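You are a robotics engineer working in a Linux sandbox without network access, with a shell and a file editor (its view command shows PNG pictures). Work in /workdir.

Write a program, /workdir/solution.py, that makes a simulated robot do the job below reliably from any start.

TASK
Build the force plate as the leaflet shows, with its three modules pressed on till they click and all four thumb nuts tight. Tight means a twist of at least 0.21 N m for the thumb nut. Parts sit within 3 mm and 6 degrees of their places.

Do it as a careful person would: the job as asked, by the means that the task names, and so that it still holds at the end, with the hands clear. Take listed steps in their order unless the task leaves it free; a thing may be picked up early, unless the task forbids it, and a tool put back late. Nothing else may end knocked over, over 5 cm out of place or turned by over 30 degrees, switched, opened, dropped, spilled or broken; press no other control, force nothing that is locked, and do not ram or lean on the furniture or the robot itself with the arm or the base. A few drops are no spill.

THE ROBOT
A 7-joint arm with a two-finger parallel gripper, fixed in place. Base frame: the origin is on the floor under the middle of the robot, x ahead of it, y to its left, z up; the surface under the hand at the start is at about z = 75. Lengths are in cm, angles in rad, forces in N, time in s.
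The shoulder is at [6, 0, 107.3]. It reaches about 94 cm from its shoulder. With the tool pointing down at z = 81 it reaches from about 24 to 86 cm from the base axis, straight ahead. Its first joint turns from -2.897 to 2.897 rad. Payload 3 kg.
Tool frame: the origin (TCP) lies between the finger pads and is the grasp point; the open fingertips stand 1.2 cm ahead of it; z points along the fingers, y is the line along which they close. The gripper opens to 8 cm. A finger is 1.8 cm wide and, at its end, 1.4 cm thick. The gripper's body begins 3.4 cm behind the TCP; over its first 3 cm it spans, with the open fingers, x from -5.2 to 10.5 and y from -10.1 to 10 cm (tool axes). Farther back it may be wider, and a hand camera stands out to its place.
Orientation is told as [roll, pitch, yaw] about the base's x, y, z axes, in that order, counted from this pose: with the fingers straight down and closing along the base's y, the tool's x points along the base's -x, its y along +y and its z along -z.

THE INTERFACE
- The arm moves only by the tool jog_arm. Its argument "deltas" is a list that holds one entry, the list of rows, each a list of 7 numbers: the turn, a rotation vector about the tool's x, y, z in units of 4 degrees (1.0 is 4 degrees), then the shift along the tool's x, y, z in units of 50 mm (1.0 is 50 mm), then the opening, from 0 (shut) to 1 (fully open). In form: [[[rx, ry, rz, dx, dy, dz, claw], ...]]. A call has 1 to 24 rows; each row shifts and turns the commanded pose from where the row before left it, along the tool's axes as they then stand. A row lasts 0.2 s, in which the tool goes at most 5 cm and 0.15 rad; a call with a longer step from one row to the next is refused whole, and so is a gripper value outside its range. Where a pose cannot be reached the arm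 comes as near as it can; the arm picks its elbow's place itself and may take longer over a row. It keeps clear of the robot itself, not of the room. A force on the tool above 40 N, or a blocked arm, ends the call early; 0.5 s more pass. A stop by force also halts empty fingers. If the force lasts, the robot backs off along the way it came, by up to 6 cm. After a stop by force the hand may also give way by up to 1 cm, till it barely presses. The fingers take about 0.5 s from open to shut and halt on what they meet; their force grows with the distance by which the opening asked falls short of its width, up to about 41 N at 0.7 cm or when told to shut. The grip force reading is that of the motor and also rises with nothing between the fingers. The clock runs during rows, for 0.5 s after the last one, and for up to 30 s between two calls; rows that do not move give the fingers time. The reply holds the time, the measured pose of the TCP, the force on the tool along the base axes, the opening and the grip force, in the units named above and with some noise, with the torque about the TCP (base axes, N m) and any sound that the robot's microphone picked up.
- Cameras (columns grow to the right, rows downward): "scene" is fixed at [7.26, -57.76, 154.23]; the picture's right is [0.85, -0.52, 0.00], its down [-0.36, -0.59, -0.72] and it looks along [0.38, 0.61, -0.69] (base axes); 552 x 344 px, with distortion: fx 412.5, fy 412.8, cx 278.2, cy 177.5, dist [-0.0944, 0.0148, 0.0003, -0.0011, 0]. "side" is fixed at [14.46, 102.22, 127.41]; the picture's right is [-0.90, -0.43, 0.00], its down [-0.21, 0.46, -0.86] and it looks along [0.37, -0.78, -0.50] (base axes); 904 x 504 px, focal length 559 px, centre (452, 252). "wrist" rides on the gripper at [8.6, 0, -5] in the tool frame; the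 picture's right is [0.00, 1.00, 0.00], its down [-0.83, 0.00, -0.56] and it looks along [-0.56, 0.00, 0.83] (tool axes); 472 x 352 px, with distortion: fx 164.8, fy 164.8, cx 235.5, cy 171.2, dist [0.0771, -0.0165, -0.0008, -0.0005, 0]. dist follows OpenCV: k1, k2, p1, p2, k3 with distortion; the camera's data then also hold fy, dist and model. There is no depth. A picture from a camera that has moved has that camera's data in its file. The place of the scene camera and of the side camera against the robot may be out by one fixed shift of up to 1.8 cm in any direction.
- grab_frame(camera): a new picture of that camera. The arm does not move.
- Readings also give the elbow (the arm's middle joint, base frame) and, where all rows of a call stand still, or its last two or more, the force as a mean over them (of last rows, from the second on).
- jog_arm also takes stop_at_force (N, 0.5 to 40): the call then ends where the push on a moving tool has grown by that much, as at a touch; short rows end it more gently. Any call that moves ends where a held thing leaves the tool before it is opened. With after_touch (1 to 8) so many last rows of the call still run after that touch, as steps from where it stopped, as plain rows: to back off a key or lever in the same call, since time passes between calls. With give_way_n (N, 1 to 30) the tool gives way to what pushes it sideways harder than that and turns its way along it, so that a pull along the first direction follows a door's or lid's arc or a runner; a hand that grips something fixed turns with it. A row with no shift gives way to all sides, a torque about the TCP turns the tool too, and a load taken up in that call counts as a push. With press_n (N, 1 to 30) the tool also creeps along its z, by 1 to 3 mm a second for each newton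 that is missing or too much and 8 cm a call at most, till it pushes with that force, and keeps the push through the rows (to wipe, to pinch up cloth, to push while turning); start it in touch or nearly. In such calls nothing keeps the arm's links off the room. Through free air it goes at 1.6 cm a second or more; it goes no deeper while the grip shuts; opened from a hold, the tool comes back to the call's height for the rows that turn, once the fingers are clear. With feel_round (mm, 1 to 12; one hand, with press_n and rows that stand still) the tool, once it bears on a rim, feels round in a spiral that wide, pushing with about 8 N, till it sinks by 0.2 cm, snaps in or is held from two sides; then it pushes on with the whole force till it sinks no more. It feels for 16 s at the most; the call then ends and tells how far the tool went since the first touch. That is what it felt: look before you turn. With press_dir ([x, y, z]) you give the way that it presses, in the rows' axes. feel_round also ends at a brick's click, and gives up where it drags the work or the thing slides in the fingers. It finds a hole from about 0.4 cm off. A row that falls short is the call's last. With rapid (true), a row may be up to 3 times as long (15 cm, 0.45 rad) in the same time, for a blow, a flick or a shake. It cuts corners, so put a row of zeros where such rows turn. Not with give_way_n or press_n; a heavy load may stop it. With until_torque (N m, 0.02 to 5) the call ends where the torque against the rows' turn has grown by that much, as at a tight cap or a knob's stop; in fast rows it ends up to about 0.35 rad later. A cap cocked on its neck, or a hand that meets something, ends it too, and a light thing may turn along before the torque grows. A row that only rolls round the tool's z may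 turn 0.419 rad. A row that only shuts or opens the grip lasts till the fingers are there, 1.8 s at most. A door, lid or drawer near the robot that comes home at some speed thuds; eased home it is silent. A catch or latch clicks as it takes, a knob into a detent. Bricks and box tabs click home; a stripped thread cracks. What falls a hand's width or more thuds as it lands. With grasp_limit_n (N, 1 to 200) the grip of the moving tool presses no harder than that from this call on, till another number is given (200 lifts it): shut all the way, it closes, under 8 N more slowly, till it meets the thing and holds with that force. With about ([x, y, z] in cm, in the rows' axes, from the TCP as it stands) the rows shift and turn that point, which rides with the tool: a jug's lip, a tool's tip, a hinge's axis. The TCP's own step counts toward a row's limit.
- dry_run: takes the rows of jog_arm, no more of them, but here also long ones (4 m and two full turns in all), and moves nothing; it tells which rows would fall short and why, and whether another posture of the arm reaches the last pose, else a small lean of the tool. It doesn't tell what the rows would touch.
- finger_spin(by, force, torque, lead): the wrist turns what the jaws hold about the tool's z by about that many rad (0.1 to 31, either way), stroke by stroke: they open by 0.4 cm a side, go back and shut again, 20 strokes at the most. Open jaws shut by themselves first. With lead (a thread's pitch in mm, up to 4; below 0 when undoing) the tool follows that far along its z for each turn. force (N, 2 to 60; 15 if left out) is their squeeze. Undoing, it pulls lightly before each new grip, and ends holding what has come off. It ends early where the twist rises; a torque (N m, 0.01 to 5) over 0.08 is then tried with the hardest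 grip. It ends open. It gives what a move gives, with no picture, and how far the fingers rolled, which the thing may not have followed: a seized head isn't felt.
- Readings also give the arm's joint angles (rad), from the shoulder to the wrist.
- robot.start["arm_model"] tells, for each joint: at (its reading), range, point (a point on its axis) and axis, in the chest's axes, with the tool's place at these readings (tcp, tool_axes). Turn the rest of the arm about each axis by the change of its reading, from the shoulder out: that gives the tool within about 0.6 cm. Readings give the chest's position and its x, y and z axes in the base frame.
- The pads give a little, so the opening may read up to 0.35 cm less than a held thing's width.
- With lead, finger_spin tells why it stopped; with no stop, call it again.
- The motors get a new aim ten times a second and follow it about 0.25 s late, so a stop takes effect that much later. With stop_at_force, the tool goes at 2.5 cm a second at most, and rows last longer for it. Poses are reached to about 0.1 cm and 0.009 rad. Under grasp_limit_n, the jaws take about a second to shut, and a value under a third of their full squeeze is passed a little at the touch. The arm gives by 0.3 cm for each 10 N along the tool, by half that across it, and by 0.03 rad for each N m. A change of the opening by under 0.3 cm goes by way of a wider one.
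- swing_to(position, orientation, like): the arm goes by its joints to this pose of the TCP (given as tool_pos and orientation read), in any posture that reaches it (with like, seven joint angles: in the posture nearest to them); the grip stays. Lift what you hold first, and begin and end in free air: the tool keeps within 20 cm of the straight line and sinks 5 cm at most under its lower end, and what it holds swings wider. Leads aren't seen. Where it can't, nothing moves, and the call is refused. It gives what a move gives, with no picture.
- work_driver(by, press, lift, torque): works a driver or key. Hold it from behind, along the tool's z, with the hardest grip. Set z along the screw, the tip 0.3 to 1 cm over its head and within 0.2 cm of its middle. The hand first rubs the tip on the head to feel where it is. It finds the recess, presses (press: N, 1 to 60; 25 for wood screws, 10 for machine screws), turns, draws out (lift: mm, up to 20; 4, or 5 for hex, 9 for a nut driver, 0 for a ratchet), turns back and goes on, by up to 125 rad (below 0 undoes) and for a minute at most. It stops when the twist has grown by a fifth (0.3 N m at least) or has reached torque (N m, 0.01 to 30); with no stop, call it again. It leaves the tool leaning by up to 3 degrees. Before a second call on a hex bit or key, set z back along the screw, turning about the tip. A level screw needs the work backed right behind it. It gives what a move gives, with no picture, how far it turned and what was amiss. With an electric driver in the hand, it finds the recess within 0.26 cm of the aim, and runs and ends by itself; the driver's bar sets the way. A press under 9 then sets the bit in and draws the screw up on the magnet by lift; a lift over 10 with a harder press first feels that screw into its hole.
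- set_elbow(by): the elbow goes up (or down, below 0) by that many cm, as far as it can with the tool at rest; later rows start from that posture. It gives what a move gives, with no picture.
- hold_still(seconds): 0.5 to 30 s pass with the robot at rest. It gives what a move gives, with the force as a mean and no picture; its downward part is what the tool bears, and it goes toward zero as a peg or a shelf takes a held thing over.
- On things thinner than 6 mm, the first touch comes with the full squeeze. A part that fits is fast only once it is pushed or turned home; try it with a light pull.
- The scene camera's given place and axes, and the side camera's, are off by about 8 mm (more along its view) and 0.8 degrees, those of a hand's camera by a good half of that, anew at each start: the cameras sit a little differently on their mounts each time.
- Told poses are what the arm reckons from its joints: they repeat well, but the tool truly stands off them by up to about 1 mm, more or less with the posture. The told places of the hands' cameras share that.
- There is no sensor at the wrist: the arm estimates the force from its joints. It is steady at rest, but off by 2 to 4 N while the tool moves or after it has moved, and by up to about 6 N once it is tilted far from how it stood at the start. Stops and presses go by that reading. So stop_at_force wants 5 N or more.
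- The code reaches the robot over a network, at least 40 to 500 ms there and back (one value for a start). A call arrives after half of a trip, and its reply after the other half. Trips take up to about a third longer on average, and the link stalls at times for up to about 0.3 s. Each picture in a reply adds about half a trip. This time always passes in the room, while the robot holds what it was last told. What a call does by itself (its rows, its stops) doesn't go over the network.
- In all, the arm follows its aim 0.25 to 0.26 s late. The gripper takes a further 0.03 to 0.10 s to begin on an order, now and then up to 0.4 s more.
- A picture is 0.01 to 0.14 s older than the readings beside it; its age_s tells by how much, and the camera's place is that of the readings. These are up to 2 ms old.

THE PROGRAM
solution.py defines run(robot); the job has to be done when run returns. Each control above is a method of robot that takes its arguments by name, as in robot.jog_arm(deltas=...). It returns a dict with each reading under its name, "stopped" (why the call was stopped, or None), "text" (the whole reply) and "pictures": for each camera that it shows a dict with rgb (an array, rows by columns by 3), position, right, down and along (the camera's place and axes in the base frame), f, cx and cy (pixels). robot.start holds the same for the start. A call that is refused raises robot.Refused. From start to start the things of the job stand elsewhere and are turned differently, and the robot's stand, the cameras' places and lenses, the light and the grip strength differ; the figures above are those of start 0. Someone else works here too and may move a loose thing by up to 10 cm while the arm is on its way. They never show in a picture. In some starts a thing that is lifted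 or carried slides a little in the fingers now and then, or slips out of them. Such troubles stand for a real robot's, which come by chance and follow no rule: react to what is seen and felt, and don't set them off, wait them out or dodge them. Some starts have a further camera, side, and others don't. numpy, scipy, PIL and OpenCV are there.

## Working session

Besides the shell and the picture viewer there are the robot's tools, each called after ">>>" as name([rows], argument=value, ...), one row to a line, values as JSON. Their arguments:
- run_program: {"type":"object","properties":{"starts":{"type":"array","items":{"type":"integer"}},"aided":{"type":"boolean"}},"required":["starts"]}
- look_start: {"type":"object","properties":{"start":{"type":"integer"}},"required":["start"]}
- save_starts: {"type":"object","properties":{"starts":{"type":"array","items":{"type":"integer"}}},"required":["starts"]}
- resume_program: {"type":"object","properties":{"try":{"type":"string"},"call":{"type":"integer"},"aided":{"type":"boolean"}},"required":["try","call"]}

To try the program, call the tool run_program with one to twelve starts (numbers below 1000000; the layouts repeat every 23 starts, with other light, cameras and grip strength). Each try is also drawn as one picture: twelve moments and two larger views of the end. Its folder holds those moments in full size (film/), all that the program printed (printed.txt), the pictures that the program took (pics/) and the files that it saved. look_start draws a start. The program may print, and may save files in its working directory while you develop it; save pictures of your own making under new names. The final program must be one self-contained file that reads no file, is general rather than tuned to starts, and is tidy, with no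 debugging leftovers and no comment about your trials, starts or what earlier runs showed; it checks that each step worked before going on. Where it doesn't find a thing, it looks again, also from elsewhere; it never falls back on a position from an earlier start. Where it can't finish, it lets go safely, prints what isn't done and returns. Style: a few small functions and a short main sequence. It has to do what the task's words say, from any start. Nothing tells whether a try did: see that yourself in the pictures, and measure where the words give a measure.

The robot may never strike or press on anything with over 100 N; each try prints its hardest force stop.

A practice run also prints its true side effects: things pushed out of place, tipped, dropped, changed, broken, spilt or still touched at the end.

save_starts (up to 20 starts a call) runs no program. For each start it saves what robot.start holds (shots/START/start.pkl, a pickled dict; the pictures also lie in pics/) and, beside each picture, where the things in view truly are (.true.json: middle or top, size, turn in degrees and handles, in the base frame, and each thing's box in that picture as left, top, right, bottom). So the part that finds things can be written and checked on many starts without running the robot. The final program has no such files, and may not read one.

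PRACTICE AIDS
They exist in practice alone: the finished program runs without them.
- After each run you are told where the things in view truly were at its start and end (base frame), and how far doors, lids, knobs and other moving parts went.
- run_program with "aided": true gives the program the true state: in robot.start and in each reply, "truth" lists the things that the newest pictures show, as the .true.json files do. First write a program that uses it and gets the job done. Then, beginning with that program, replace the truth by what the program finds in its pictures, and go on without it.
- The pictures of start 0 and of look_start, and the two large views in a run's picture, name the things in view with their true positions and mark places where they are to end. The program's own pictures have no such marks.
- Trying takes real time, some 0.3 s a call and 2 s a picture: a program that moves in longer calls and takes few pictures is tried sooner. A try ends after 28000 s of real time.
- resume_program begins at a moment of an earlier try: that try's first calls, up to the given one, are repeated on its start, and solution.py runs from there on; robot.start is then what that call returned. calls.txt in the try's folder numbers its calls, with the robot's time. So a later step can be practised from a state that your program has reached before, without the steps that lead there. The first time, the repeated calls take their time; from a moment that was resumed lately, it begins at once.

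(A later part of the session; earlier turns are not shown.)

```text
                 ~~~~~~~~~~^^^^^^
  File "solution.py", line 1120, in find
    if found := self.examine(kind, hints.pop(0), rejected):
                ~~~~~~~~~~~~^^^^^^^^^^^^^^^^^^^^^^^^^^^^^^
  File "solution.py", line 1508, in g
    if before: before(*a, **k)
               ~~~~~~^^^^^^^^^
TypeError: <lambda>() takes 3 positional arguments but 4 were given

FAILED 2 load ring ^^^^
  File "solution.py", line 1509, in g
    r = f(*a, **k)
  File "solution.py", line 1449, in mount
    view, pose = bench.find(kind)
                 ~~~~~~~~~~^^^^^^
  File "solution.py", line 1120, in find
    if found := self.examine(kind, hints.pop(0), rejected):
                ~~~~~~~~~~~~^^^^^^^^^^^^^^^^^^^^^^^^^^^^^^
  File "solution.py", line 1508, in g
    if before: before(*a, **k)
               ~~~~~~^^^^^^^^^
TypeError: <lambda>() takes 3 positional arguments but 4 were given

FAILED 3 load ring ^^^^
  File "solution.py", line 1509, in g
    r = f(*a, **k)
  File "solution.py", line 1449, in mount
    view, pose = bench.find(kind)
                 ~~~~~~~~~~^^^^^^
  File "solution.py", line 1120, in find
    if found := self.examine(kind, hints.pop(0), rejected):
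                ~~~~~~~~~~~~^^^^^^^^^^^^^^^^^^^^^^^^^^^^^^
  File "solution.py", line 1508, in g
    if before: before(*a, **k)
               ~~~~~~^^^^^^^^^
TypeError: <lambda>() takes 3 positional arguments but 4 were given

Stopped: too many failures. Not done: load ring, load ring, deck plate, thumb nut, thumb nut, thumb nut, thumb nut, vibration sensor, vibration sensor, fence peg, fence peg, fence peg, fence peg, backing board, pine test piece, battery module, radio module

start 52: the program ran to its end; ended at 71 s after 78 calls; force stops 0; side effects: none; picture: runs/021_start52/film.png
truly, at the start (base frame, cm): force plate base middle [38.2, 46.6, 77.6], turned -48.0 degrees; load ring middle [55.6, 16.1, 76.1], turned 161.0 degrees; load ring middle [37.7, 18.3, 76.1], turned 156.0 degrees; load ring middle [61.3, 1.7, 76.1], turned 175.0 degrees; load ring middle [69.3, 10.2, 76.1], turned 159.0 degrees; deck plate middle [24.4, 73.7, 77.6], turned 22.0 degrees; fence peg middle [51.0, 9.3, 76.8], turned -9.0 degrees; fence peg middle [51.9, 51.9, 76.8], turned 174.0 degrees; fence peg middle [79.0, 32.8, 76.8], turned 159.0 degrees; fence peg middle [57.8, 21.5, 76.8], turned 29.0 degrees; vibration sensor middle [92.8, 19.2, 77.1], turned -81.0 degrees; vibration sensor middle [74.3, 33.8, 75.9], turned -53.0 degrees; backing board middle [12.2, 53.9, 75.6], turned 51.0 degrees; pine test piece middle [28.7, 33.0, 77.2], turned -70.0 degrees; amplifier module middle [46.6, 15.2, 75.9], turned 134.0 degrees; battery module middle [37.4, 26.3, 76.5], turned -45.0 degrees
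truly, at the end (base frame, cm): force plate base middle [38.2, 46.6, 77.6], turned -48.0 degrees; load ring middle [55.6, 16.1, 76.1], turned 161.0 degrees; load ring middle [37.7, 18.3, 76.1], turned 156.0 degrees; load ring middle [61.3, 1.7, 76.1], turned 175.0 degrees; load ring middle [69.3, 10.2, 76.1], turned 159.0 degrees; deck plate middle [24.4, 73.7, 77.6], turned 22.0 degrees; fence peg middle [51.0, 9.3, 76.8], turned -9.0 degrees; fence peg middle [51.9, 51.9, 76.8], turned 174.0 degrees; fence peg middle [79.0, 32.8, 76.8], turned 159.0 degrees; fence peg middle [57.8, 21.5, 76.8], turned 29.0 degrees; vibration sensor middle [92.8, 19.2, 77.1], turned -81.0 degrees; vibration sensor middle [74.3, 33.8, 75.9], turned -53.0 degrees; backing board middle [12.2, 53.9, 75.6], turned 51.0 degrees; pine test piece middle [28.7, 33.0, 77.2], turned -70.0 degrees; amplifier module middle [46.6, 15.2, 75.9], turned 134.0 degrees; battery module middle [37.4, 26.3, 76.5], turned -45.0 degrees
FAILED 0 amplifier module ^^^^
  File "solution.py", line 1509, in g
    r = f(*a, **k)
  File "solution.py", line 1449, in mount
    view, pose = bench.find(kind)
                 ~~~~~~~~~~^^^^^^
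  File "solution.py", line 1120, in find
    if found := self.examine(kind, hints.pop(0), rejected):
                ~~~~~~~~~~~~^^^^^^^^^^^^^^^^^^^^^^^^^^^^^^
  File "solution.py", line 1508, in g
    if before: before(*a, **k)
               ~~~~~~^^^^^^^^^
TypeError: <lambda>() takes 3 positional arguments but 4 were given

FAILED 1 load ring ^^^^
  File "solution.py", line 1509, in g
    r = f(*a, **k)
  File "solution.py", line 1449, in mount
    view, pose = bench.find(kind)
                 ~~~~~~~~~~^^^^^^
  File "solution.py", line 1120, in find
    if found := self.examine(kind, hints.pop(0), rejected):
                ~~~~~~~~~~~~^^^^^^^^^^^^^^^^^^^^^^^^^^^^^^
  File "solution.py", line 1508, in g
    if before: before(*a, **k)
               ~~~~~~^^^^^^^^^
TypeError: <lambda>() takes 3 positional arguments but 4 were given

FAILED 2 load ring ^^^^
  File "solution.py", line 1509, in g
    r = f(*a, **k)
  File "solution.py", line 1449, in mount
    view, pose = bench.find(kind)
                 ~~~~~~~~~~^^^^^^
  File "solution.py", line 1120, in find
    if found := self.examine(kind, hints.pop(0), rejected):
                ~~~~~~~~~~~~^^^^^^^^^^^^^^^^^^^^^^^^^^^^^^
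  File "solution.py", line 1508, in g
    if before: before(*a, **k)
               ~~~~~~^^^^^^^^^
TypeError: <lambda>() takes 3 positional arguments but 4 were given

FAILED 3 load ring ^^^^
  File "solution.py", line 1509, in g
    r = f(*a, **k)
  File "solution.py", line 1449, in mount
    view, pose = bench.find(kind)
                 ~~~~~~~~~~^^^^^^
  File "solution.py", line 1120, in find
    if found := self.examine(kind, hints.pop(0), rejected):
                ~~~~~~~~~~~~^^^^^^^^^^^^^^^^^^^^^^^^^^^^^^
  File "solution.py", line 1508, in g
    if before: before(*a, **k)
               ~~~~~~^^^^^^^^^
TypeError: <lambda>() takes 3 positional arguments but 4 were given

Stopped: too many failures. Not done: load ring, load ring, deck plate, thumb nut, thumb nut, thumb nut, thumb nut, vibration sensor, vibration sensor, fence peg, fence peg, fence peg, fence peg, backing board, pine test piece, battery module, radio module

start 53: the program ran to its end; ended at 80 s after 72 calls; force stops 0; side effects: none; picture: runs/021_start53/film.png
truly, at the start (base frame, cm): force plate base middle [35.4, 49.5, 77.6], turned -45.0 degrees; load ring middle [56.9, 30.1, 76.1], turned -108.0 degrees; load ring middle [30.8, 31.6, 76.1], turned -6.0 degrees; load ring middle [45.4, 20.3, 76.1], turned -167.0 degrees; load ring middle [70.7, 15.6, 76.1], turned -9.0 degrees; deck plate middle [20.4, 82.6, 77.4], turned -148.0 degrees; fence peg middle [39.1, 63.4, 76.8], turned 137.0 degrees; fence peg middle [48.1, 10.7, 76.8], turned -160.0 degrees; fence peg middle [59.3, 47.9, 75.7], turned -53.0 degrees; fence peg middle [51.1, 25.9, 76.8], turned -115.0 degrees; vibration sensor middle [68.7, 40.2, 77.1], turned 31.0 degrees; vibration sensor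 middle [53.0, 53.8, 77.1], turned -151.0 degrees; backing board middle [-2.0, 70.0, 75.6], turned 103.0 degrees; pine test piece middle [11.5, 61.6, 77.2], turned -86.0 degrees; amplifier module middle [24.3, 37.3, 75.9], turned -141.0 degrees; battery module middle [65.4, 23.2, 76.5], turned 0.0 degrees
truly, at the end (base frame, cm): force plate base middle [35.4, 49.5, 77.6], turned -45.0 degrees; load ring middle [56.9, 30.1, 76.1], turned -108.0 degrees; load ring middle [30.8, 31.6, 76.1], turned -6.0 degrees; load ring middle [45.4, 20.3, 76.1], turned -167.0 degrees; load ring middle [70.7, 15.6, 76.1], turned -9.0 degrees; deck plate middle [20.4, 82.6, 77.4], turned -148.0 degrees; fence peg middle [39.1, 63.4, 76.8], turned 137.0 degrees; fence peg middle [48.1, 10.7, 76.8], turned -160.0 degrees; fence peg middle [59.3, 47.9, 75.7], turned -53.0 degrees; fence peg middle [51.1, 25.9, 76.8], turned -115.0 degrees; vibration sensor middle [68.7, 40.2, 77.1], turned 31.0 degrees; vibration sensor middle [53.0, 53.8, 77.1], turned -151.0 degrees; backing board middle [-2.0, 70.0, 75.6], turned 103.0 degrees; pine test piece middle [11.5, 61.6, 77.2], turned -86.0 degrees; amplifier module middle [24.3, 37.3, 75.9], turned -141.0 degrees; battery module middle [65.4, 23.2, 76.5], turned 0.0 degrees
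FAILED 0 amplifier module ^^^^
  File "solution.py", line 1509, in g
    r = f(*a, **k)
  File "solution.py", line 1449, in mount
    view, pose = bench.find(kind)
                 ~~~~~~~~~~^^^^^^
  File "solution.py", line 1120, in find
    if found := self.examine(kind, hints.pop(0), rejected):
                ~~~~~~~~~~~~^^^^^^^^^^^^^^^^^^^^^^^^^^^^^^
  File "solution.py", line 1508, in g
    if before: before(*a, **k)
               ~~~~~~^^^^^^^^^
TypeError: <lambda>() takes 3 positional arguments but 4 were given

FAILED 1 load ring ^^^^
  File "solution.py", line 1509, in g
    r = f(*a, **k)
  File "solution.py", line 1449, in mount
    view, pose = bench.find(kind)
                 ~~~~~~~~~~^^^^^^
  File "solution.py", line 1120, in find
    if found := self.examine(kind, hints.pop(0), rejected):
                ~~~~~~~~~~~~^^^^^^^^^^^^^^^^^^^^^^^^^^^^^^
  File "solution.py", line 1508, in g
    if before: before(*a, **k)
               ~~~~~~^^^^^^^^^
TypeError: <lambda>() takes 3 positional arguments but 4 were given

FAILED 2 load ring ^^^^
  File "solution.py", line 1509, in g
    r = f(*a, **k)
  File "solution.py", line 1449, in mount
    view, pose = bench.find(kind)
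                 ~~~~~~~~~~^^^^^^
  File "solution.py", line 1120, in find
    if found := self.examine(kind, hints.pop(0), rejected):
                ~~~~~~~~~~~~^^^^^^^^^^^^^^^^^^^^^^^^^^^^^^
  File "solution.py", line 1508, in g
    if before: before(*a, **k)
               ~~~~~~^^^^^^^^^
TypeError: <lambda>() takes 3 positional arguments but 4 were given

FAILED 3 load ring ^^^^
  File "solution.py", line 1509, in g
    r = f(*a, **k)
  File "solution.py", line 1449, in mount
    view, pose = bench.find(kind)
                 ~~~~~~~~~~^^^^^^
  File "solution.py", line 1120, in find
    if found := self.examine(kind, hints.pop(0), rejected):
                ~~~~~~~~~~~~^^^^^^^^^^^^^^^^^^^^^^^^^^^^^^
  File "solution.py", line 1508, in g
    if before: before(*a, **k)
               ~~~~~~^^^^^^^^^
TypeError: <lambda>() takes 3 positional arguments but 4 were given

Stopped: too many failures. Not done: load ring, load ring, deck plate, thumb nut, thumb nut, thumb nut, thumb nut, vibration sensor, vibration sensor, fence peg, fence peg, fence peg, fence peg, backing board, pine test piece, battery module, radio module

start 58: the program ran to its end; ended at 80 s after 69 calls; force stops 0; side effects: none; picture: runs/021_start58/film.png
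truly, at the start (base frame, cm): force plate base middle [63.5, 31.7, 77.6], turned -112.0 degrees; load ring middle [80.0, -9.1, 76.1], turned -171.0 degrees; load ring middle [55.3, -6.3, 76.1], turned 177.0 degrees; load ring middle [45.9, 23.5, 76.1], turned 67.0 degrees; load ring middle [83.1, -14.7, 76.1], turned 7.0 degrees; deck plate middle [64.9, 67.5, 78.2], turned -126.0 degrees; fence peg middle [61.9, 4.9, 76.8], turned 25.0 degrees; fence peg middle [55.0, 8.0, 76.8], turned 62.0 degrees; fence peg middle [59.2, -11.7, 76.8], turned -79.0 degrees; fence peg middle [73.0, -20.2, 76.8], turned 149.0 degrees; vibration sensor middle [58.1, -1.1, 77.1], turned -171.0 degrees; vibration sensor middle [55.1, 12.1, 77.1], turned 162.0 degrees; backing board middle [46.9, 70.9, 75.6], turned -122.0 degrees; pine test piece middle [44.7, 57.2, 77.2], turned 153.0 degrees; amplifier module middle [62.4, -5.7, 75.9], turned -175.0 degrees; battery module middle [63.0, -24.2, 76.5], turned -83.0 degrees
truly, at the end (base frame, cm): force plate base middle [63.5, 31.7, 77.6], turned -112.0 degrees; load ring middle [80.0, -9.1, 76.1], turned -171.0 degrees; load ring middle [55.3, -6.3, 76.1], turned 177.0 degrees; load ring middle [45.9, 23.5, 76.1], turned 67.0 degrees; load ring middle [83.1, -14.7, 76.1], turned 7.0 degrees; deck plate middle [64.9, 67.5, 78.2], turned -126.0 degrees; fence peg middle [61.9, 4.9, 76.8], turned 25.0 degrees; fence peg middle [55.0, 8.0, 76.8], turned 62.0 degrees; fence peg middle [59.2, -11.7, 76.8], turned -79.0 degrees; fence peg middle [73.0, -20.2, 76.8], turned 149.0 degrees; vibration sensor middle [58.1, -1.1, 77.1], turned -171.0 degrees; vibration sensor middle [55.1, 12.1, 77.1], turned 162.0 degrees; backing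 board middle [46.9, 70.9, 75.6], turned -122.0 degrees; pine test piece middle [44.7, 57.2, 77.2], turned 153.0 degrees; amplifier module middle [62.4, -5.7, 75.9], turned -175.0 degrees; battery module middle [63.0, -24.2, 76.5], turned -83.0 degrees
FAILED 0 amplifier module ^^^^
  File "solution.py", line 1509, in g
    r = f(*a, **k)
  File "solution.py", line 1449, in mount
    view, pose = bench.find(kind)
                 ~~~~~~~~~~^^^^^^
  File "solution.py", line 1120, in find
    if found := self.examine(kind, hints.pop(0), rejected):
                ~~~~~~~~~~~~^^^^^^^^^^^^^^^^^^^^^^^^^^^^^^
  File "solution.py", line 1508, in g
    if before: before(*a, **k)
               ~~~~~~^^^^^^^^^
TypeError: <lambda>() takes 3 positional arguments but 4 were given

FAILED 1 load ring ^^^^
  File "solution.py", line 1509, in g
    r = f(*a, **k)
  File "solution.py", line 1449, in mount
    view, pose = bench.find(kind)
                 ~~~~~~~~~~^^^^^^
  File "solution.py", line 1120, in find
    if found := self.examine(kind, hints.pop(0), rejected):
                ~~~~~~~~~~~~^^^^^^^^^^^^^^^^^^^^^^^^^^^^^^
  File "solution.py", line 1508, in g
    if before: before(*a, **k)
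               ~~~~~~^^^^^^^^^
TypeError: <lambda>() takes 3 positional arguments but 4 were given

FAILED 2 load ring ^^^^
  File "solution.py", line 1509, in g
    r = f(*a, **k)
  File "solution.py", line 1449, in mount
    view, pose = bench.find(kind)
                 ~~~~~~~~~~^^^^^^
  File "solution.py", line 1120, in find
    if found := self.examine(kind, hints.pop(0), rejected):
                ~~~~~~~~~~~~^^^^^^^^^^^^^^^^^^^^^^^^^^^^^^
  File "solution.py", line 1508, in g
    if before: before(*a, **k)
               ~~~~~~^^^^^^^^^
TypeError: <lambda>() takes 3 positional arguments but 4 were given

FAILED 3 load ring ^^^^
  File "solution.py", line 1509, in g
    r = f(*a, **k)
  File "solution.py", line 1449, in mount
    view, pose = bench.find(kind)
                 ~~~~~~~~~~^^^^^^
  File "solution.py", line 1120, in find
    if found := self.examine(kind, hints.pop(0), rejected):
                ~~~~~~~~~~~~^^^^^^^^^^^^^^^^^^^^^^^^^^^^^^
  File "solution.py", line 1508, in g
    if before: before(*a, **k)
               ~~~~~~^^^^^^^^^
TypeError: <lambda>() takes 3 positional arguments but 4 were given

Stopped: too many failures. Not done: load ring, load ring, deck plate, thumb nut, thumb nut, thumb nut, thumb nut, vibration sensor, vibration sensor, fence peg, fence peg, fence peg, fence peg, backing board, pine test piece, battery module, radio module

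start 63: the program ran to its end; ended at 106 s after 81 calls; force stops 0; side effects: none; picture: runs/021_start63/film.png
truly, at the start (base frame, cm): force plate base middle [47.2, 35.1, 77.6], turned -48.0 degrees; load ring middle [43.7, 13.2, 76.1], turned -19.0 degrees; load ring middle [62.0, -2.5, 76.1], turned 140.0 degrees; load ring middle [79.8, -6.9, 76.1], turned 173.0 degrees; load ring middle [91.6, 2.0, 76.1], turned -78.0 degrees; deck plate middle [15.3, 68.4, 77.7], turned -165.0 degrees; fence peg middle [67.6, 12.6, 76.8], turned -106.0 degrees; fence peg middle [62.9, 43.1, 76.8], turned 87.0 degrees; fence peg middle [55.6, 5.3, 76.8], turned 76.0 degrees; fence peg middle [46.0, 8.4, 76.8], turned -121.0 degrees; vibration sensor middle [68.2, 16.2, 75.9], turned -57.0 degrees; vibration sensor middle [77.9, 31.5, 77.1], turned 42.0 degrees; backing board middle [24.9, 49.3, 75.6], turned 35.0 degrees; pine test piece middle [29.8, 25.2, 77.2], turned 148.0 degrees; amplifier module middle [48.9, 3.5, 75.9], turned -159.0 degrees; battery module middle [61.0, 16.4, 76.5], turned -99.0 degrees
truly, at the end (base frame, cm): force plate base middle [47.2, 35.1, 77.6], turned -48.0 degrees; load ring middle [43.7, 13.2, 76.1], turned -19.0 degrees; load ring middle [62.0, -2.5, 76.1], turned 140.0 degrees; load ring middle [79.8, -6.9, 76.1], turned 173.0 degrees; load ring middle [91.6, 2.0, 76.1], turned -78.0 degrees; deck plate middle [15.3, 68.4, 77.7], turned -165.0 degrees; fence peg middle [67.6, 12.6, 76.8], turned -106.0 degrees; fence peg middle [62.9, 43.1, 76.8], turned 87.0 degrees; fence peg middle [55.6, 5.3, 76.8], turned 76.0 degrees; fence peg middle [46.0, 8.4, 76.8], turned -121.0 degrees; vibration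 sensor middle [68.2, 16.2, 75.9], turned -57.0 degrees; vibration sensor middle [77.9, 31.5, 77.1], turned 42.0 degrees; backing board middle [24.9, 49.3, 75.6], turned 35.0 degrees; pine test piece middle [29.8, 25.2, 77.2], turned 148.0 degrees; amplifier module middle [48.9, 3.5, 75.9], turned -159.0 degrees; battery module middle [61.0, 16.4, 76.5], turned -99.0 degrees
FAILED 0 amplifier module ^^^^
  File "solution.py", line 1509, in g
    r = f(*a, **k)
  File "solution.py", line 1449, in mount
    view, pose = bench.find(kind)
                 ~~~~~~~~~~^^^^^^
  File "solution.py", line 1120, in find
    if found := self.examine(kind, hints.pop(0), rejected):
                ~~~~~~~~~~~~^^^^^^^^^^^^^^^^^^^^^^^^^^^^^^
  File "solution.py", line 1508, in g
    if before: before(*a, **k)
               ~~~~~~^^^^^^^^^
TypeError: <lambda>() takes 3 positional arguments but 4 were given

FAILED 1 load ring ^^^^
  File "solution.py", line 1509, in g
    r = f(*a, **k)
  File "solution.py", line 1449, in mount
    view, pose = bench.find(kind)
                 ~~~~~~~~~~^^^^^^
  File "solution.py", line 1120, in find
    if found := self.examine(kind, hints.pop(0), rejected):
                ~~~~~~~~~~~~^^^^^^^^^^^^^^^^^^^^^^^^^^^^^^
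  File "solution.py", line 1508, in g
    if before: before(*a, **k)
               ~~~~~~^^^^^^^^^
TypeError: <lambda>() takes 3 positional arguments but 4 were given

FAILED 2 load ring ^^^^
  File "solution.py", line 1509, in g
    r = f(*a, **k)
  File "solution.py", line 1449, in mount
    view, pose = bench.find(kind)
                 ~~~~~~~~~~^^^^^^
  File "solution.py", line 1120, in find
    if found := self.examine(kind, hints.pop(0), rejected):
                ~~~~~~~~~~~~^^^^^^^^^^^^^^^^^^^^^^^^^^^^^^
  File "solution.py", line 1508, in g
    if before: before(*a, **k)
               ~~~~~~^^^^^^^^^
TypeError: <lambda>() takes 3 positional arguments but 4 were given

FAILED 3 load ring ^^^^
  File "solution.py", line 1509, in g
    r = f(*a, **k)
  File "solution.py", line 1449, in mount
    view, pose = bench.find(kind)
                 ~~~~~~~~~~^^^^^^
  File "solution.py", line 1120, in find
    if found := self.examine(kind, hints.pop(0), rejected):
                ~~~~~~~~~~~~^^^^^^^^^^^^^^^^^^^^^^^^^^^^^^
  File "solution.py", line 1508, in g
    if before: before(*a, **k)
               ~~~~~~^^^^^^^^^
TypeError: <lambda>() takes 3 positional arguments but 4 were given

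Stopped: too many failures. Not done: load ring, load ring, deck plate, thumb nut, thumb nut, thumb nut, thumb nut, vibration sensor, vibration sensor, fence peg, fence peg, fence peg, fence peg, backing board, pine test piece, battery module, radio module

start 65: the program ran to its end; ended at 72 s after 75 calls; force stops 0; side effects: none; picture: runs/021_start65/film.png
truly, at the start (base frame, cm): force plate base middle [45.9, 38.9, 77.6], turned -45.0 degrees; load ring middle [37.6, 18.0, 76.1], turned 0.0 degrees; load ring middle [54.0, 14.7, 76.1], turned 131.0 degrees; load ring middle [58.6, 23.1, 76.1], turned -9.0 degrees; load ring middle [66.9, -6.8, 76.1], turned 89.0 degrees; deck plate middle [26.6, 74.1, 78.0], turned 51.0 degrees; fence peg middle [53.8, 6.1, 76.8], turned -57.0 degrees; fence peg middle [81.9, 25.6, 76.8], turned 14.0 degrees; fence peg middle [79.3, 10.2, 76.8], turned 128.0 degrees; fence peg middle [79.3, 35.4, 76.8], turned 101.0 degrees; vibration sensor middle [72.2, 12.1, 77.1], turned -98.0 degrees; vibration sensor middle [72.9, -0.2, 77.1], turned 1.0 degrees; backing board middle [8.5, 61.6, 75.6], turned -103.0 degrees; pine test piece middle [22.1, 41.0, 77.2], turned 133.0 degrees; amplifier module middle [62.4, 2.9, 75.9], turned 94.0 degrees; battery module middle [68.5, 17.9, 76.5], turned 22.0 degrees
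truly, at the end (base frame, cm): force plate base middle [45.9, 38.9, 77.6], turned -45.0 degrees; load ring middle [37.6, 18.0, 76.1], turned 0.0 degrees; load ring middle [54.0, 14.7, 76.1], turned 131.0 degrees; load ring middle [58.6, 23.1, 76.1], turned -9.0 degrees; load ring middle [66.9, -6.8, 76.1], turned 89.0 degrees; deck plate middle [26.6, 74.1, 78.0], turned 51.0 degrees; fence peg middle [53.8, 6.1, 76.8], turned -57.0 degrees; fence peg middle [81.9, 25.6, 76.8], turned 14.0 degrees; fence peg middle [79.3, 10.2, 76.8], turned 128.0 degrees; fence peg middle [79.3, 35.4, 76.8], turned 101.0 degrees; vibration sensor middle [72.2, 12.1, 77.1], turned -98.0 degrees; vibration sensor middle [72.9, -0.2, 77.1], turned 1.0 degrees; backing board middle [8.5, 61.6, 75.6], turned -103.0 degrees; pine test piece middle [22.1, 41.0, 77.2], turned 133.0 degrees; amplifier module middle [62.4, 2.9, 75.9], turned 94.0 degrees; battery module middle [68.5, 17.9, 76.5], turned 22.0 degrees
FAILED 0 amplifier module ^^^^
  File "solution.py", line 1509, in g
    r = f(*a, **k)
  File "solution.py", line 1449, in mount
    view, pose = bench.find(kind)
                 ~~~~~~~~~~^^^^^^
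  File "solution.py", line 1120, in find
    if found := self.examine(kind, hints.pop(0), rejected):
                ~~~~~~~~~~~~^^^^^^^^^^^^^^^^^^^^^^^^^^^^^^
  File "solution.py", line 1508, in g
    if before: before(*a, **k)
               ~~~~~~^^^^^^^^^
TypeError: <lambda>() takes 3 positional arguments but 4 were given

FAILED 1 load ring ^^^^
  File "solution.py", line 1509, in g
    r = f(*a, **k)
  File "solution.py", line 1449, in mount
    view, pose = bench.find(kind)
                 ~~~~~~~~~~^^^^^^
  File "solution.py", line 1120, in find
    if found := self.examine(kind, hints.pop(0), rejected):
                ~~~~~~~~~~~~^^^^^^^^^^^^^^^^^^^^^^^^^^^^^^
  File "solution.py", line 1508, in g
    if before: before(*a, **k)
               ~~~~~~^^^^^^^^^
TypeError: <lambda>() takes 3 positional arguments but 4 were given

FAILED 2 load ring ^^^^
  File "solution.py", line 1509, in g
    r = f(*a, **k)
  File "solution.py", line 1449, in mount
    view, pose = bench.find(kind)
                 ~~~~~~~~~~^^^^^^
  File "solution.py", line 1120, in find
    if found := self.examine(kind, hints.pop(0), rejected):
                ~~~~~~~~~~~~^^^^^^^^^^^^^^^^^^^^^^^^^^^^^^
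  File "solution.py", line 1508, in g
    if before: before(*a, **k)
               ~~~~~~^^^^^^^^^
TypeError: <lambda>() takes 3 positional arguments but 4 were given

FAILED 3 load ring ^^^^
  File "solution.py", line 1509, in g
    r = f(*a, **k)
  File "solution.py", line 1449, in mount
    view, pose = bench.find(kind)
                 ~~~~~~~~~~^^^^^^
  File "solution.py", line 1120, in find
    if found := self.examine(kind, hints.pop(0), rejected):
                ~~~~~~~~~~~~^^^^^^^^^^^^^^^^^^^^^^^^^^^^^^
  File "solution.py", line 1508, in g
    if before: before(*a, **k)
               ~~~~~~^^^^^^^^^
TypeError: <lambda>() takes 3 positional arguments but 4 were given

Stopped: too many failures. Not done: load ring, load ring, deck plate, thumb nut, thumb nut, thumb nut, thumb nut, vibration sensor, vibration sensor, fence peg, fence peg, fence peg, fence peg, backing board, pine test piece, battery module, radio module

start 70: the program ran to its end; ended at 83 s after 82 calls; force stops 0; side effects: none; picture: runs/021_start70/film.png
truly, at the start (base frame, cm): force plate base middle [42.1, 46.2, 77.6], turned -46.0 degrees; load ring middle [64.8, 3.3, 76.1], turned 105.0 degrees; load ring middle [60.2, 12.4, 76.1], turned -44.0 degrees; load ring middle [45.6, 14.3, 76.1], turned 130.0 degrees; load ring middle [65.1, 21.7, 76.1], turned -12.0 degrees; deck plate middle [19.2, 74.4, 78.2], turned -175.0 degrees; fence peg middle [57.9, 50.9, 76.8], turned -136.0 degrees; fence peg middle [83.8, 27.6, 76.8], turned 111.0 degrees; fence peg middle [76.3, 36.7, 76.8], turned -76.0 degrees; fence peg middle [88.5, 16.7, 76.8], turned -151.0 degrees; vibration sensor middle [68.0, 9.2, 77.1], turned -141.0 degrees; vibration sensor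 middle [61.5, 40.7, 77.1], turned 16.0 degrees; backing board middle [10.8, 53.4, 75.6], turned 162.0 degrees; pine test piece middle [28.5, 37.6, 77.2], turned 149.0 degrees; amplifier module middle [56.6, 23.6, 75.9], turned -176.0 degrees; battery module middle [42.0, 20.4, 76.5], turned -72.0 degrees
truly, at the end (base frame, cm): force plate base middle [42.1, 46.2, 77.6], turned -46.0 degrees; load ring middle [64.8, 3.3, 76.1], turned 105.0 degrees; load ring middle [60.2, 12.4, 76.1], turned -44.0 degrees; load ring middle [45.6, 14.3, 76.1], turned 130.0 degrees; load ring middle [65.1, 21.7, 76.1], turned -12.0 degrees; deck plate middle [19.2, 74.4, 78.2], turned -175.0 degrees; fence peg middle [57.9, 50.9, 76.8], turned -136.0 degrees; fence peg middle [83.8, 27.6, 76.8], turned 111.0 degrees; fence peg middle [76.3, 36.7, 76.8], turned -76.0 degrees; fence peg middle [88.5, 16.7, 76.8], turned -151.0 degrees; vibration sensor middle [68.0, 9.2, 77.1], turned -141.0 degrees; vibration sensor middle [61.5, 40.7, 77.1], turned 16.0 degrees; backing board middle [10.8, 53.4, 75.6], turned 162.0 degrees; pine test piece middle [28.5, 37.6, 77.2], turned 149.0 degrees; amplifier module middle [56.6, 23.6, 75.9], turned -176.0 degrees; battery module middle [42.0, 20.4, 76.5], turned -72.0 degrees
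FAILED 0 amplifier module ^^^^
  File "solution.py", line 1509, in g
    r = f(*a, **k)
  File "solution.py", line 1449, in mount
    view, pose = bench.find(kind)
                 ~~~~~~~~~~^^^^^^
  File "solution.py", line 1120, in find
    if found := self.examine(kind, hints.pop(0), rejected):
                ~~~~~~~~~~~~^^^^^^^^^^^^^^^^^^^^^^^^^^^^^^
  File "solution.py", line 1508, in g
    if before: before(*a, **k)
               ~~~~~~^^^^^^^^^
TypeError: <lambda>() takes 3 positional arguments but 4 were given

FAILED 1 load ring ^^^^
  File "solution.py", line 1509, in g
    r = f(*a, **k)
  File "solution.py", line 1449, in mount
    view, pose = bench.find(kind)
                 ~~~~~~~~~~^^^^^^
  File "solution.py", line 1120, in find
    if found := self.examine(kind, hints.pop(0), rejected):
                ~~~~~~~~~~~~^^^^^^^^^^^^^^^^^^^^^^^^^^^^^^
  File "solution.py", line 1508, in g
    if before: before(*a, **k)
               ~~~~~~^^^^^^^^^
TypeError: <lambda>() takes 3 positional arguments but 4 were given

FAILED 2 load ring ^^^^
  File "solution.py", line 1509, in g
    r = f(*a, **k)
  File "solution.py", line 1449, in mount
    view, pose = bench.find(kind)
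                 ~~~~~~~~~~^^^^^^
  File "solution.py", line 1120, in find
    if found := self.examine(kind, hints.pop(0), rejected):
                ~~~~~~~~~~~~^^^^^^^^^^^^^^^^^^^^^^^^^^^^^^
  File "solution.py", line 1508, in g
    if before: before(*a, **k)
               ~~~~~~^^^^^^^^^
TypeError: <lambda>() takes 3 positional arguments but 4 were given

FAILED 3 load ring ^^^^
  File "solution.py", line 1509, in g
    r = f(*a, **k)
  File "solution.py", line 1449, in mount
    view, pose = bench.find(kind)
                 ~~~~~~~~~~^^^^^^
  File "solution.py", line 1120, in find
    if found := self.examine(kind, hints.pop(0), rejected):
                ~~~~~~~~~~~~^^^^^^^^^^^^^^^^^^^^^^^^^^^^^^
  File "solution.py", line 1508, in g
    if before: before(*a, **k)
               ~~~~~~^^^^^^^^^
TypeError: <lambda>() takes 3 positional arguments but 4 were given

Stopped: too many failures. Not done: load ring, load ring, deck plate, thumb nut, thumb nut, thumb nut, thumb nut, vibration sensor, vibration sensor, fence peg, fence peg, fence peg, fence peg, backing board, pine test piece, battery module, radio module

start 54: the program ran to its end; ended at 68 s after 69 calls; force stops 0; side effects: none; picture: runs/021_start54/film.png
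truly, at the start (base frame, cm): force plate base middle [45.2, 19.7, 77.6], turned -92.0 degrees; load ring middle [66.6, -17.2, 76.1], turned -19.0 degrees; load ring middle [58.9, -30.1, 76.1], turned -174.0 degrees; load ring middle [73.6, -11.1, 76.1], turned 87.0 degrees; load ring middle [53.7, -4.1, 76.1], turned -70.0 degrees; deck plate middle [47.5, 60.3, 78.1], turned 163.0 degrees; fence peg middle [58.4, 7.6, 76.8], turned 96.0 degrees; fence peg middle [35.9, -20.0, 76.8], turned 76.0 degrees; fence peg middle [54.8, -12.8, 76.8], turned -125.0 degrees; fence peg middle [49.0, -2.9, 76.8], turned 159.0 degrees; vibration sensor middle [45.3, -22.9, 77.1], turned -107.0 degrees; vibration sensor middle [40.2, -28.6, 77.1], turned 149.0 degrees; backing board middle [41.5, 68.3, 75.6], turned 17.0 degrees; pine test piece middle [40.5, 42.4, 77.2], turned 86.0 degrees; amplifier module middle [30.1, 26.4, 75.9], turned -61.0 degrees; battery module middle [34.2, -31.8, 76.5], turned -3.0 degrees
truly, at the end (base frame, cm): force plate base middle [45.2, 19.7, 77.6], turned -92.0 degrees; load ring middle [66.6, -17.2, 76.1], turned -19.0 degrees; load ring middle [58.9, -30.1, 76.1], turned -174.0 degrees; load ring middle [73.6, -11.1, 76.1], turned 87.0 degrees; load ring middle [53.7, -4.1, 76.1], turned -70.0 degrees; deck plate middle [47.5, 60.3, 78.1], turned 163.0 degrees; fence peg middle [58.4, 7.6, 76.8], turned 96.0 degrees; fence peg middle [35.9, -20.0, 76.8], turned 76.0 degrees; fence peg middle [54.8, -12.8, 76.8], turned -125.0 degrees; fence peg middle [49.0, -2.9, 76.8], turned 159.0 degrees; vibration sensor middle [45.3, -22.9, 77.1], turned -107.0 degrees; vibration sensor middle [40.2, -28.6, 77.1], turned 149.0 degrees;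 backing board middle [41.5, 68.3, 75.6], turned 17.0 degrees; pine test piece middle [40.5, 42.4, 77.2], turned 86.0 degrees; amplifier module middle [30.1, 26.4, 75.9], turned -61.0 degrees; battery module middle [34.2, -31.8, 76.5], turned -3.0 degrees
FAILED 0 amplifier module ^^^^
  File "solution.py", line 1509, in g
    r = f(*a, **k)
  File "solution.py", line 1449, in mount
    view, pose = bench.find(kind)
                 ~~~~~~~~~~^^^^^^
  File "solution.py", line 1120, in find
    if found := self.examine(kind, hints.pop(0), rejected):
                ~~~~~~~~~~~~^^^^^^^^^^^^^^^^^^^^^^^^^^^^^^
  File "solution.py", line 1508, in g
    if before: before(*a, **k)
               ~~~~~~^^^^^^^^^
TypeError: <lambda>() takes 3 positional arguments but 4 were given

FAILED 1 load ring ^^^^
  File "solution.py", line 1509, in g
    r = f(*a, **k)
  File "solution.py", line 1449, in mount
    view, pose = bench.find(kind)
                 ~~~~~~~~~~^^^^^^
  File "solution.py", line 1120, in find
    if found := self.examine(kind, hints.pop(0), rejected):
                ~~~~~~~~~~~~^^^^^^^^^^^^^^^^^^^^^^^^^^^^^^
  File "solution.py", line 1508, in g
    if before: before(*a, **k)
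               ~~~~~~^^^^^^^^^
TypeError: <lambda>() takes 3 positional arguments but 4 were given

FAILED 2 load ring ^^^^
  File "solution.py", line 1509, in g
    r = f(*a, **k)
  File "solution.py", line 1449, in mount
    view, pose = bench.find(kind)
                 ~~~~~~~~~~^^^^^^
  File "solution.py", line 1120, in find
    if found := self.examine(kind, hints.pop(0), rejected):
                ~~~~~~~~~~~~^^^^^^^^^^^^^^^^^^^^^^^^^^^^^^
  File "solution.py", line 1508, in g
    if before: before(*a, **k)
               ~~~~~~^^^^^^^^^
TypeError: <lambda>() takes 3 positional arguments but 4 were given

FAILED 3 load ring ^^^^
  File "solution.py", line 1509, in g
    r = f(*a, **k)
  File "solution.py", line 1449, in mount
    view, pose = bench.find(kind)
                 ~~~~~~~~~~^^^^^^
  File "solution.py", line 1120, in find
    if found := self.examine(kind, hints.pop(0), rejected):
                ~~~~~~~~~~~~^^^^^^^^^^^^^^^^^^^^^^^^^^^^^^
  File "solution.py", line 1508, in g
    if before: before(*a, **k)
               ~~~~~~^^^^^^^^^
TypeError: <lambda>() takes 3 positional arguments but 4 were given

Stopped: too many failures. Not done: load ring, load ring, deck plate, thumb nut, thumb nut, thumb nut, thumb nut, vibration sensor, vibration sensor, fence peg, fence peg, fence peg, fence peg, backing board, pine test piece, battery module, radio module

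start 62: the program ran to its end; ended at 87 s after 81 calls; force stops 0; side effects: none; picture: runs/021_start62/film.png
truly, at the start (base frame, cm): force plate base middle [47.3, 35.9, 77.6], turned -3.0 degrees; load ring middle [45.5, 4.8, 76.1], turned -30.0 degrees; load ring middle [42.8, -3.3, 76.1], turned -154.0 degrees; load ring middle [54.0, -12.5, 76.1], turned -88.0 degrees; load ring middle [81.9, -5.4, 76.1], turned 75.0 degrees; deck plate middle [45.8, 76.2, 77.4], turned -159.0 degrees; fence peg middle [42.0, 14.2, 76.8], turned -19.0 degrees; fence peg middle [50.2, -2.6, 76.8], turned -154.0 degrees; fence peg middle [51.0, 8.1, 76.8], turned -83.0 degrees; fence peg middle [37.8, 21.7, 76.8], turned -148.0 degrees; vibration sensor middle [66.9, -15.0, 77.1], turned -17.0 degrees; vibration sensor middle [75.1, 2.0, 77.1], turned 153.0 degrees; backing board middle [39.4, 68.2, 75.6], turned -76.0 degrees; pine test piece middle [42.3, 52.6, 77.2], turned 151.0 degrees; amplifier module middle [39.2, -22.2, 75.9], turned -104.0 degrees; battery module middle [32.3, 2.1, 76.5], turned -11.0 degrees
truly, at the end (base frame, cm): force plate base middle [47.3, 35.9, 77.6], turned -3.0 degrees; load ring middle [45.5, 4.8, 76.1], turned -30.0 degrees; load ring middle [42.8, -3.3, 76.1], turned -154.0 degrees; load ring middle [54.0, -12.5, 76.1], turned -88.0 degrees; load ring middle [81.9, -5.4, 76.1], turned 75.0 degrees; deck plate middle [45.8, 76.2, 77.4], turned -159.0 degrees; fence peg middle [42.0, 14.2, 76.8], turned -19.0 degrees; fence peg middle [50.2, -2.6, 76.8], turned -154.0 degrees; fence peg middle [51.0, 8.1, 76.8], turned -83.0 degrees; fence peg middle [37.8, 21.7, 76.8], turned -148.0 degrees; vibration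 sensor middle [66.9, -15.0, 77.1], turned -17.0 degrees; vibration sensor middle [75.1, 2.0, 77.1], turned 153.0 degrees; backing board middle [39.4, 68.2, 75.6], turned -76.0 degrees; pine test piece middle [42.3, 52.6, 77.2], turned 151.0 degrees; amplifier module middle [39.2, -22.2, 75.9], turned -104.0 degrees; battery module middle [32.3, 2.1, 76.5], turned -11.0 degrees
FAILED 0 amplifier module ^^^^
  File "solution.py", line 1509, in g
    r = f(*a, **k)
  File "solution.py", line 1449, in mount
    view, pose = bench.find(kind)
                 ~~~~~~~~~~^^^^^^
  File "solution.py", line 1120, in find
    if found := self.examine(kind, hints.pop(0), rejected):
                ~~~~~~~~~~~~^^^^^^^^^^^^^^^^^^^^^^^^^^^^^^
  File "solution.py", line 1508, in g
    if before: before(*a, **k)
               ~~~~~~^^^^^^^^^
TypeError: <lambda>() takes 3 positional arguments but 4 were given

FAILED 1 load ring ^^^^
  File "solution.py", line 1509, in g
    r = f(*a, **k)
  File "solution.py", line 1449, in mount
    view, pose = bench.find(kind)
                 ~~~~~~~~~~^^^^^^
  File "solution.py", line 1120, in find
    if found := self.examine(kind, hints.pop(0), rejected):
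                ~~~~~~~~~~~~^^^^^^^^^^^^^^^^^^^^^^^^^^^^^^
  File "solution.py", line 1508, in g
    if before: before(*a, **k)
               ~~~~~~^^^^^^^^^
TypeError: <lambda>() takes 3 positional arguments but 4 were given

FAILED 2 load ring ^^^^
  File "solution.py", line 1509, in g
    r = f(*a, **k)
  File "solution.py", line 1449, in mount
    view, pose = bench.find(kind)
                 ~~~~~~~~~~^^^^^^
  File "solution.py", line 1120, in find
    if found := self.examine(kind, hints.pop(0), rejected):
                ~~~~~~~~~~~~^^^^^^^^^^^^^^^^^^^^^^^^^^^^^^
  File "solution.py", line 1508, in g
    if before: before(*a, **k)
               ~~~~~~^^^^^^^^^
TypeError: <lambda>() takes 3 positional arguments but 4 were given

FAILED 3 load ring ^^^^
  File "solution.py", line 1509, in g
    r = f(*a, **k)
  File "solution.py", line 1449, in mount
    view, pose = bench.find(kind)
                 ~~~~~~~~~~^^^^^^
  File "solution.py", line 1120, in find
    if found := self.examine(kind, hints.pop(0), rejected):
                ~~~~~~~~~~~~^^^^^^^^^^^^^^^^^^^^^^^^^^^^^^
  File "solution.py", line 1508, in g
    if before: before(*a, **k)
               ~~~~~~^^^^^^^^^
TypeError: <lambda>() takes 3 positional arguments but 4 were given

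Stopped: too many failures. Not done: load ring, load ring, deck plate, thumb nut, thumb nut, thumb nut, thumb nut, vibration sensor, vibration sensor, fence peg, fence peg, fence peg, fence peg, backing board, pine test piece, battery module, radio module

start 61: the program ran to its end; ended at 95 s after 81 calls; force stops 0; side effects: none; picture: runs/021_start61/film.png
truly, at the start (base frame, cm): force plate base middle [42.4, 35.4, 77.6], turned -45.0 degrees; load ring middle [74.5, 33.8, 76.1], turned -88.0 degrees; load ring middle [83.5, 7.4, 76.1], turned -42.0 degrees; load ring middle [53.7, 44.9, 76.1], turned -68.0 degrees; load ring middle [64.1, 19.4, 76.1], turned -96.0 degrees; deck plate middle [21.8, 60.0, 78.1], turned -69.0 degrees; fence peg middle [34.3, 17.9, 76.8], turned -106.0 degrees; fence peg middle [49.8, 0.1, 76.8], turned -147.0 degrees; fence peg middle [57.9, 0.7, 76.8], turned 87.0 degrees; fence peg middle [70.7, 8.0, 76.8], turned -165.0 degrees; vibration sensor middle [67.9, 31.6, 77.1], turned -172.0 degrees; vibration sensor middle [80.2, 22.3, 77.1], turned 111.0 degrees; backing board middle [1.3, 65.9, 75.6], turned 49.0 degrees; pine test piece middle [14.2, 42.7, 77.2], turned -38.0 degrees; amplifier module middle [63.4, -5.8, 75.9], turned 64.0 degrees; battery module middle [74.8, -5.6, 76.5], turned -100.0 degrees
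truly, at the end (base frame, cm): force plate base middle [42.4, 35.4, 77.6], turned -45.0 degrees; load ring middle [74.5, 33.8, 76.1], turned -88.0 degrees; load ring middle [83.5, 7.4, 76.1], turned -42.0 degrees; load ring middle [53.7, 44.9, 76.1], turned -68.0 degrees; load ring middle [64.1, 19.4, 76.1], turned -96.0 degrees; deck plate middle [21.8, 60.0, 78.1], turned -69.0 degrees; fence peg middle [34.3, 17.9, 76.8], turned -106.0 degrees; fence peg middle [49.8, 0.1, 76.8], turned -147.0 degrees; fence peg middle [57.9, 0.7, 76.8], turned 87.0 degrees; fence peg middle [70.7, 8.0, 76.8], turned -165.0 degrees; vibration sensor middle [67.9, 31.6, 77.1], turned -172.0 degrees; vibration sensor middle [80.2, 22.3, 77.1], turned 111.0 degrees; backing board middle [1.3, 65.9, 75.6], turned 49.0 degrees; pine test piece middle [14.2, 42.7, 77.2], turned -38.0 degrees; amplifier module middle [63.4, -5.8, 75.9], turned 64.0 degrees; battery module middle [74.8, -5.6, 76.5], turned -100.0 degrees
FAILED 0 amplifier module ^^^^
  File "solution.py", line 1509, in g
    r = f(*a, **k)
  File "solution.py", line 1449, in mount
    view, pose = bench.find(kind)
                 ~~~~~~~~~~^^^^^^
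  File "solution.py", line 1120, in find
    if found := self.examine(kind, hints.pop(0), rejected):
                ~~~~~~~~~~~~^^^^^^^^^^^^^^^^^^^^^^^^^^^^^^
  File "solution.py", line 1508, in g
    if before: before(*a, **k)
               ~~~~~~^^^^^^^^^
TypeError: <lambda>() takes 3 positional arguments but 4 were given

FAILED 1 load ring ^^^^
  File "solution.py", line 1509, in g
    r = f(*a, **k)
  File "solution.py", line 1449, in mount
    view, pose = bench.find(kind)
                 ~~~~~~~~~~^^^^^^
  File "solution.py", line 1120, in find
    if found := self.examine(kind, hints.pop(0), rejected):
                ~~~~~~~~~~~~^^^^^^^^^^^^^^^^^^^^^^^^^^^^^^
  File "solution.py", line 1508, in g
    if before: before(*a, **k)
               ~~~~~~^^^^^^^^^
TypeError: <lambda>() takes 3 positional arguments but 4 were given

FAILED 2 load ring ^^^^
  File "solution.py", line 1509, in g
    r = f(*a, **k)
  File "solution.py", line 1449, in mount
    view, pose = bench.find(kind)
                 ~~~~~~~~~~^^^^^^
  File "solution.py", line 1120, in find
    if found := self.examine(kind, hints.pop(0), rejected):
                ~~~~~~~~~~~~^^^^^^^^^^^^^^^^^^^^^^^^^^^^^^
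  File "solution.py", line 1508, in g
    if before: before(*a, **k)
               ~~~~~~^^^^^^^^^
TypeError: <lambda>() takes 3 positional arguments but 4 were given

FAILED 3 load ring ^^^^
  File "solution.py", line 1509, in g
    r = f(*a, **k)
  File "solution.py", line 1449, in mount
    view, pose = bench.find(kind)
                 ~~~~~~~~~~^^^^^^
  File "solution.py", line 1120, in find
    if found := self.examine(kind, hints.pop(0), rejected):
                ~~~~~~~~~~~~^^^^^^^^^^^^^^^^^^^^^^^^^^^^^^
  File "solution.py", line 1508, in g
    if before: before(*a, **k)
               ~~~~~~^^^^^^^^^
TypeError: <lambda>() takes 3 positional arguments but 4 were given

Stopped: too many failures. Not done: load ring, load ring, deck plate, thumb nut, thumb nut, thumb nut, thumb nut, vibration sensor, vibration sensor, fence peg, fence peg, fence peg, fence peg, backing board, pine test piece, battery module, radio module
```

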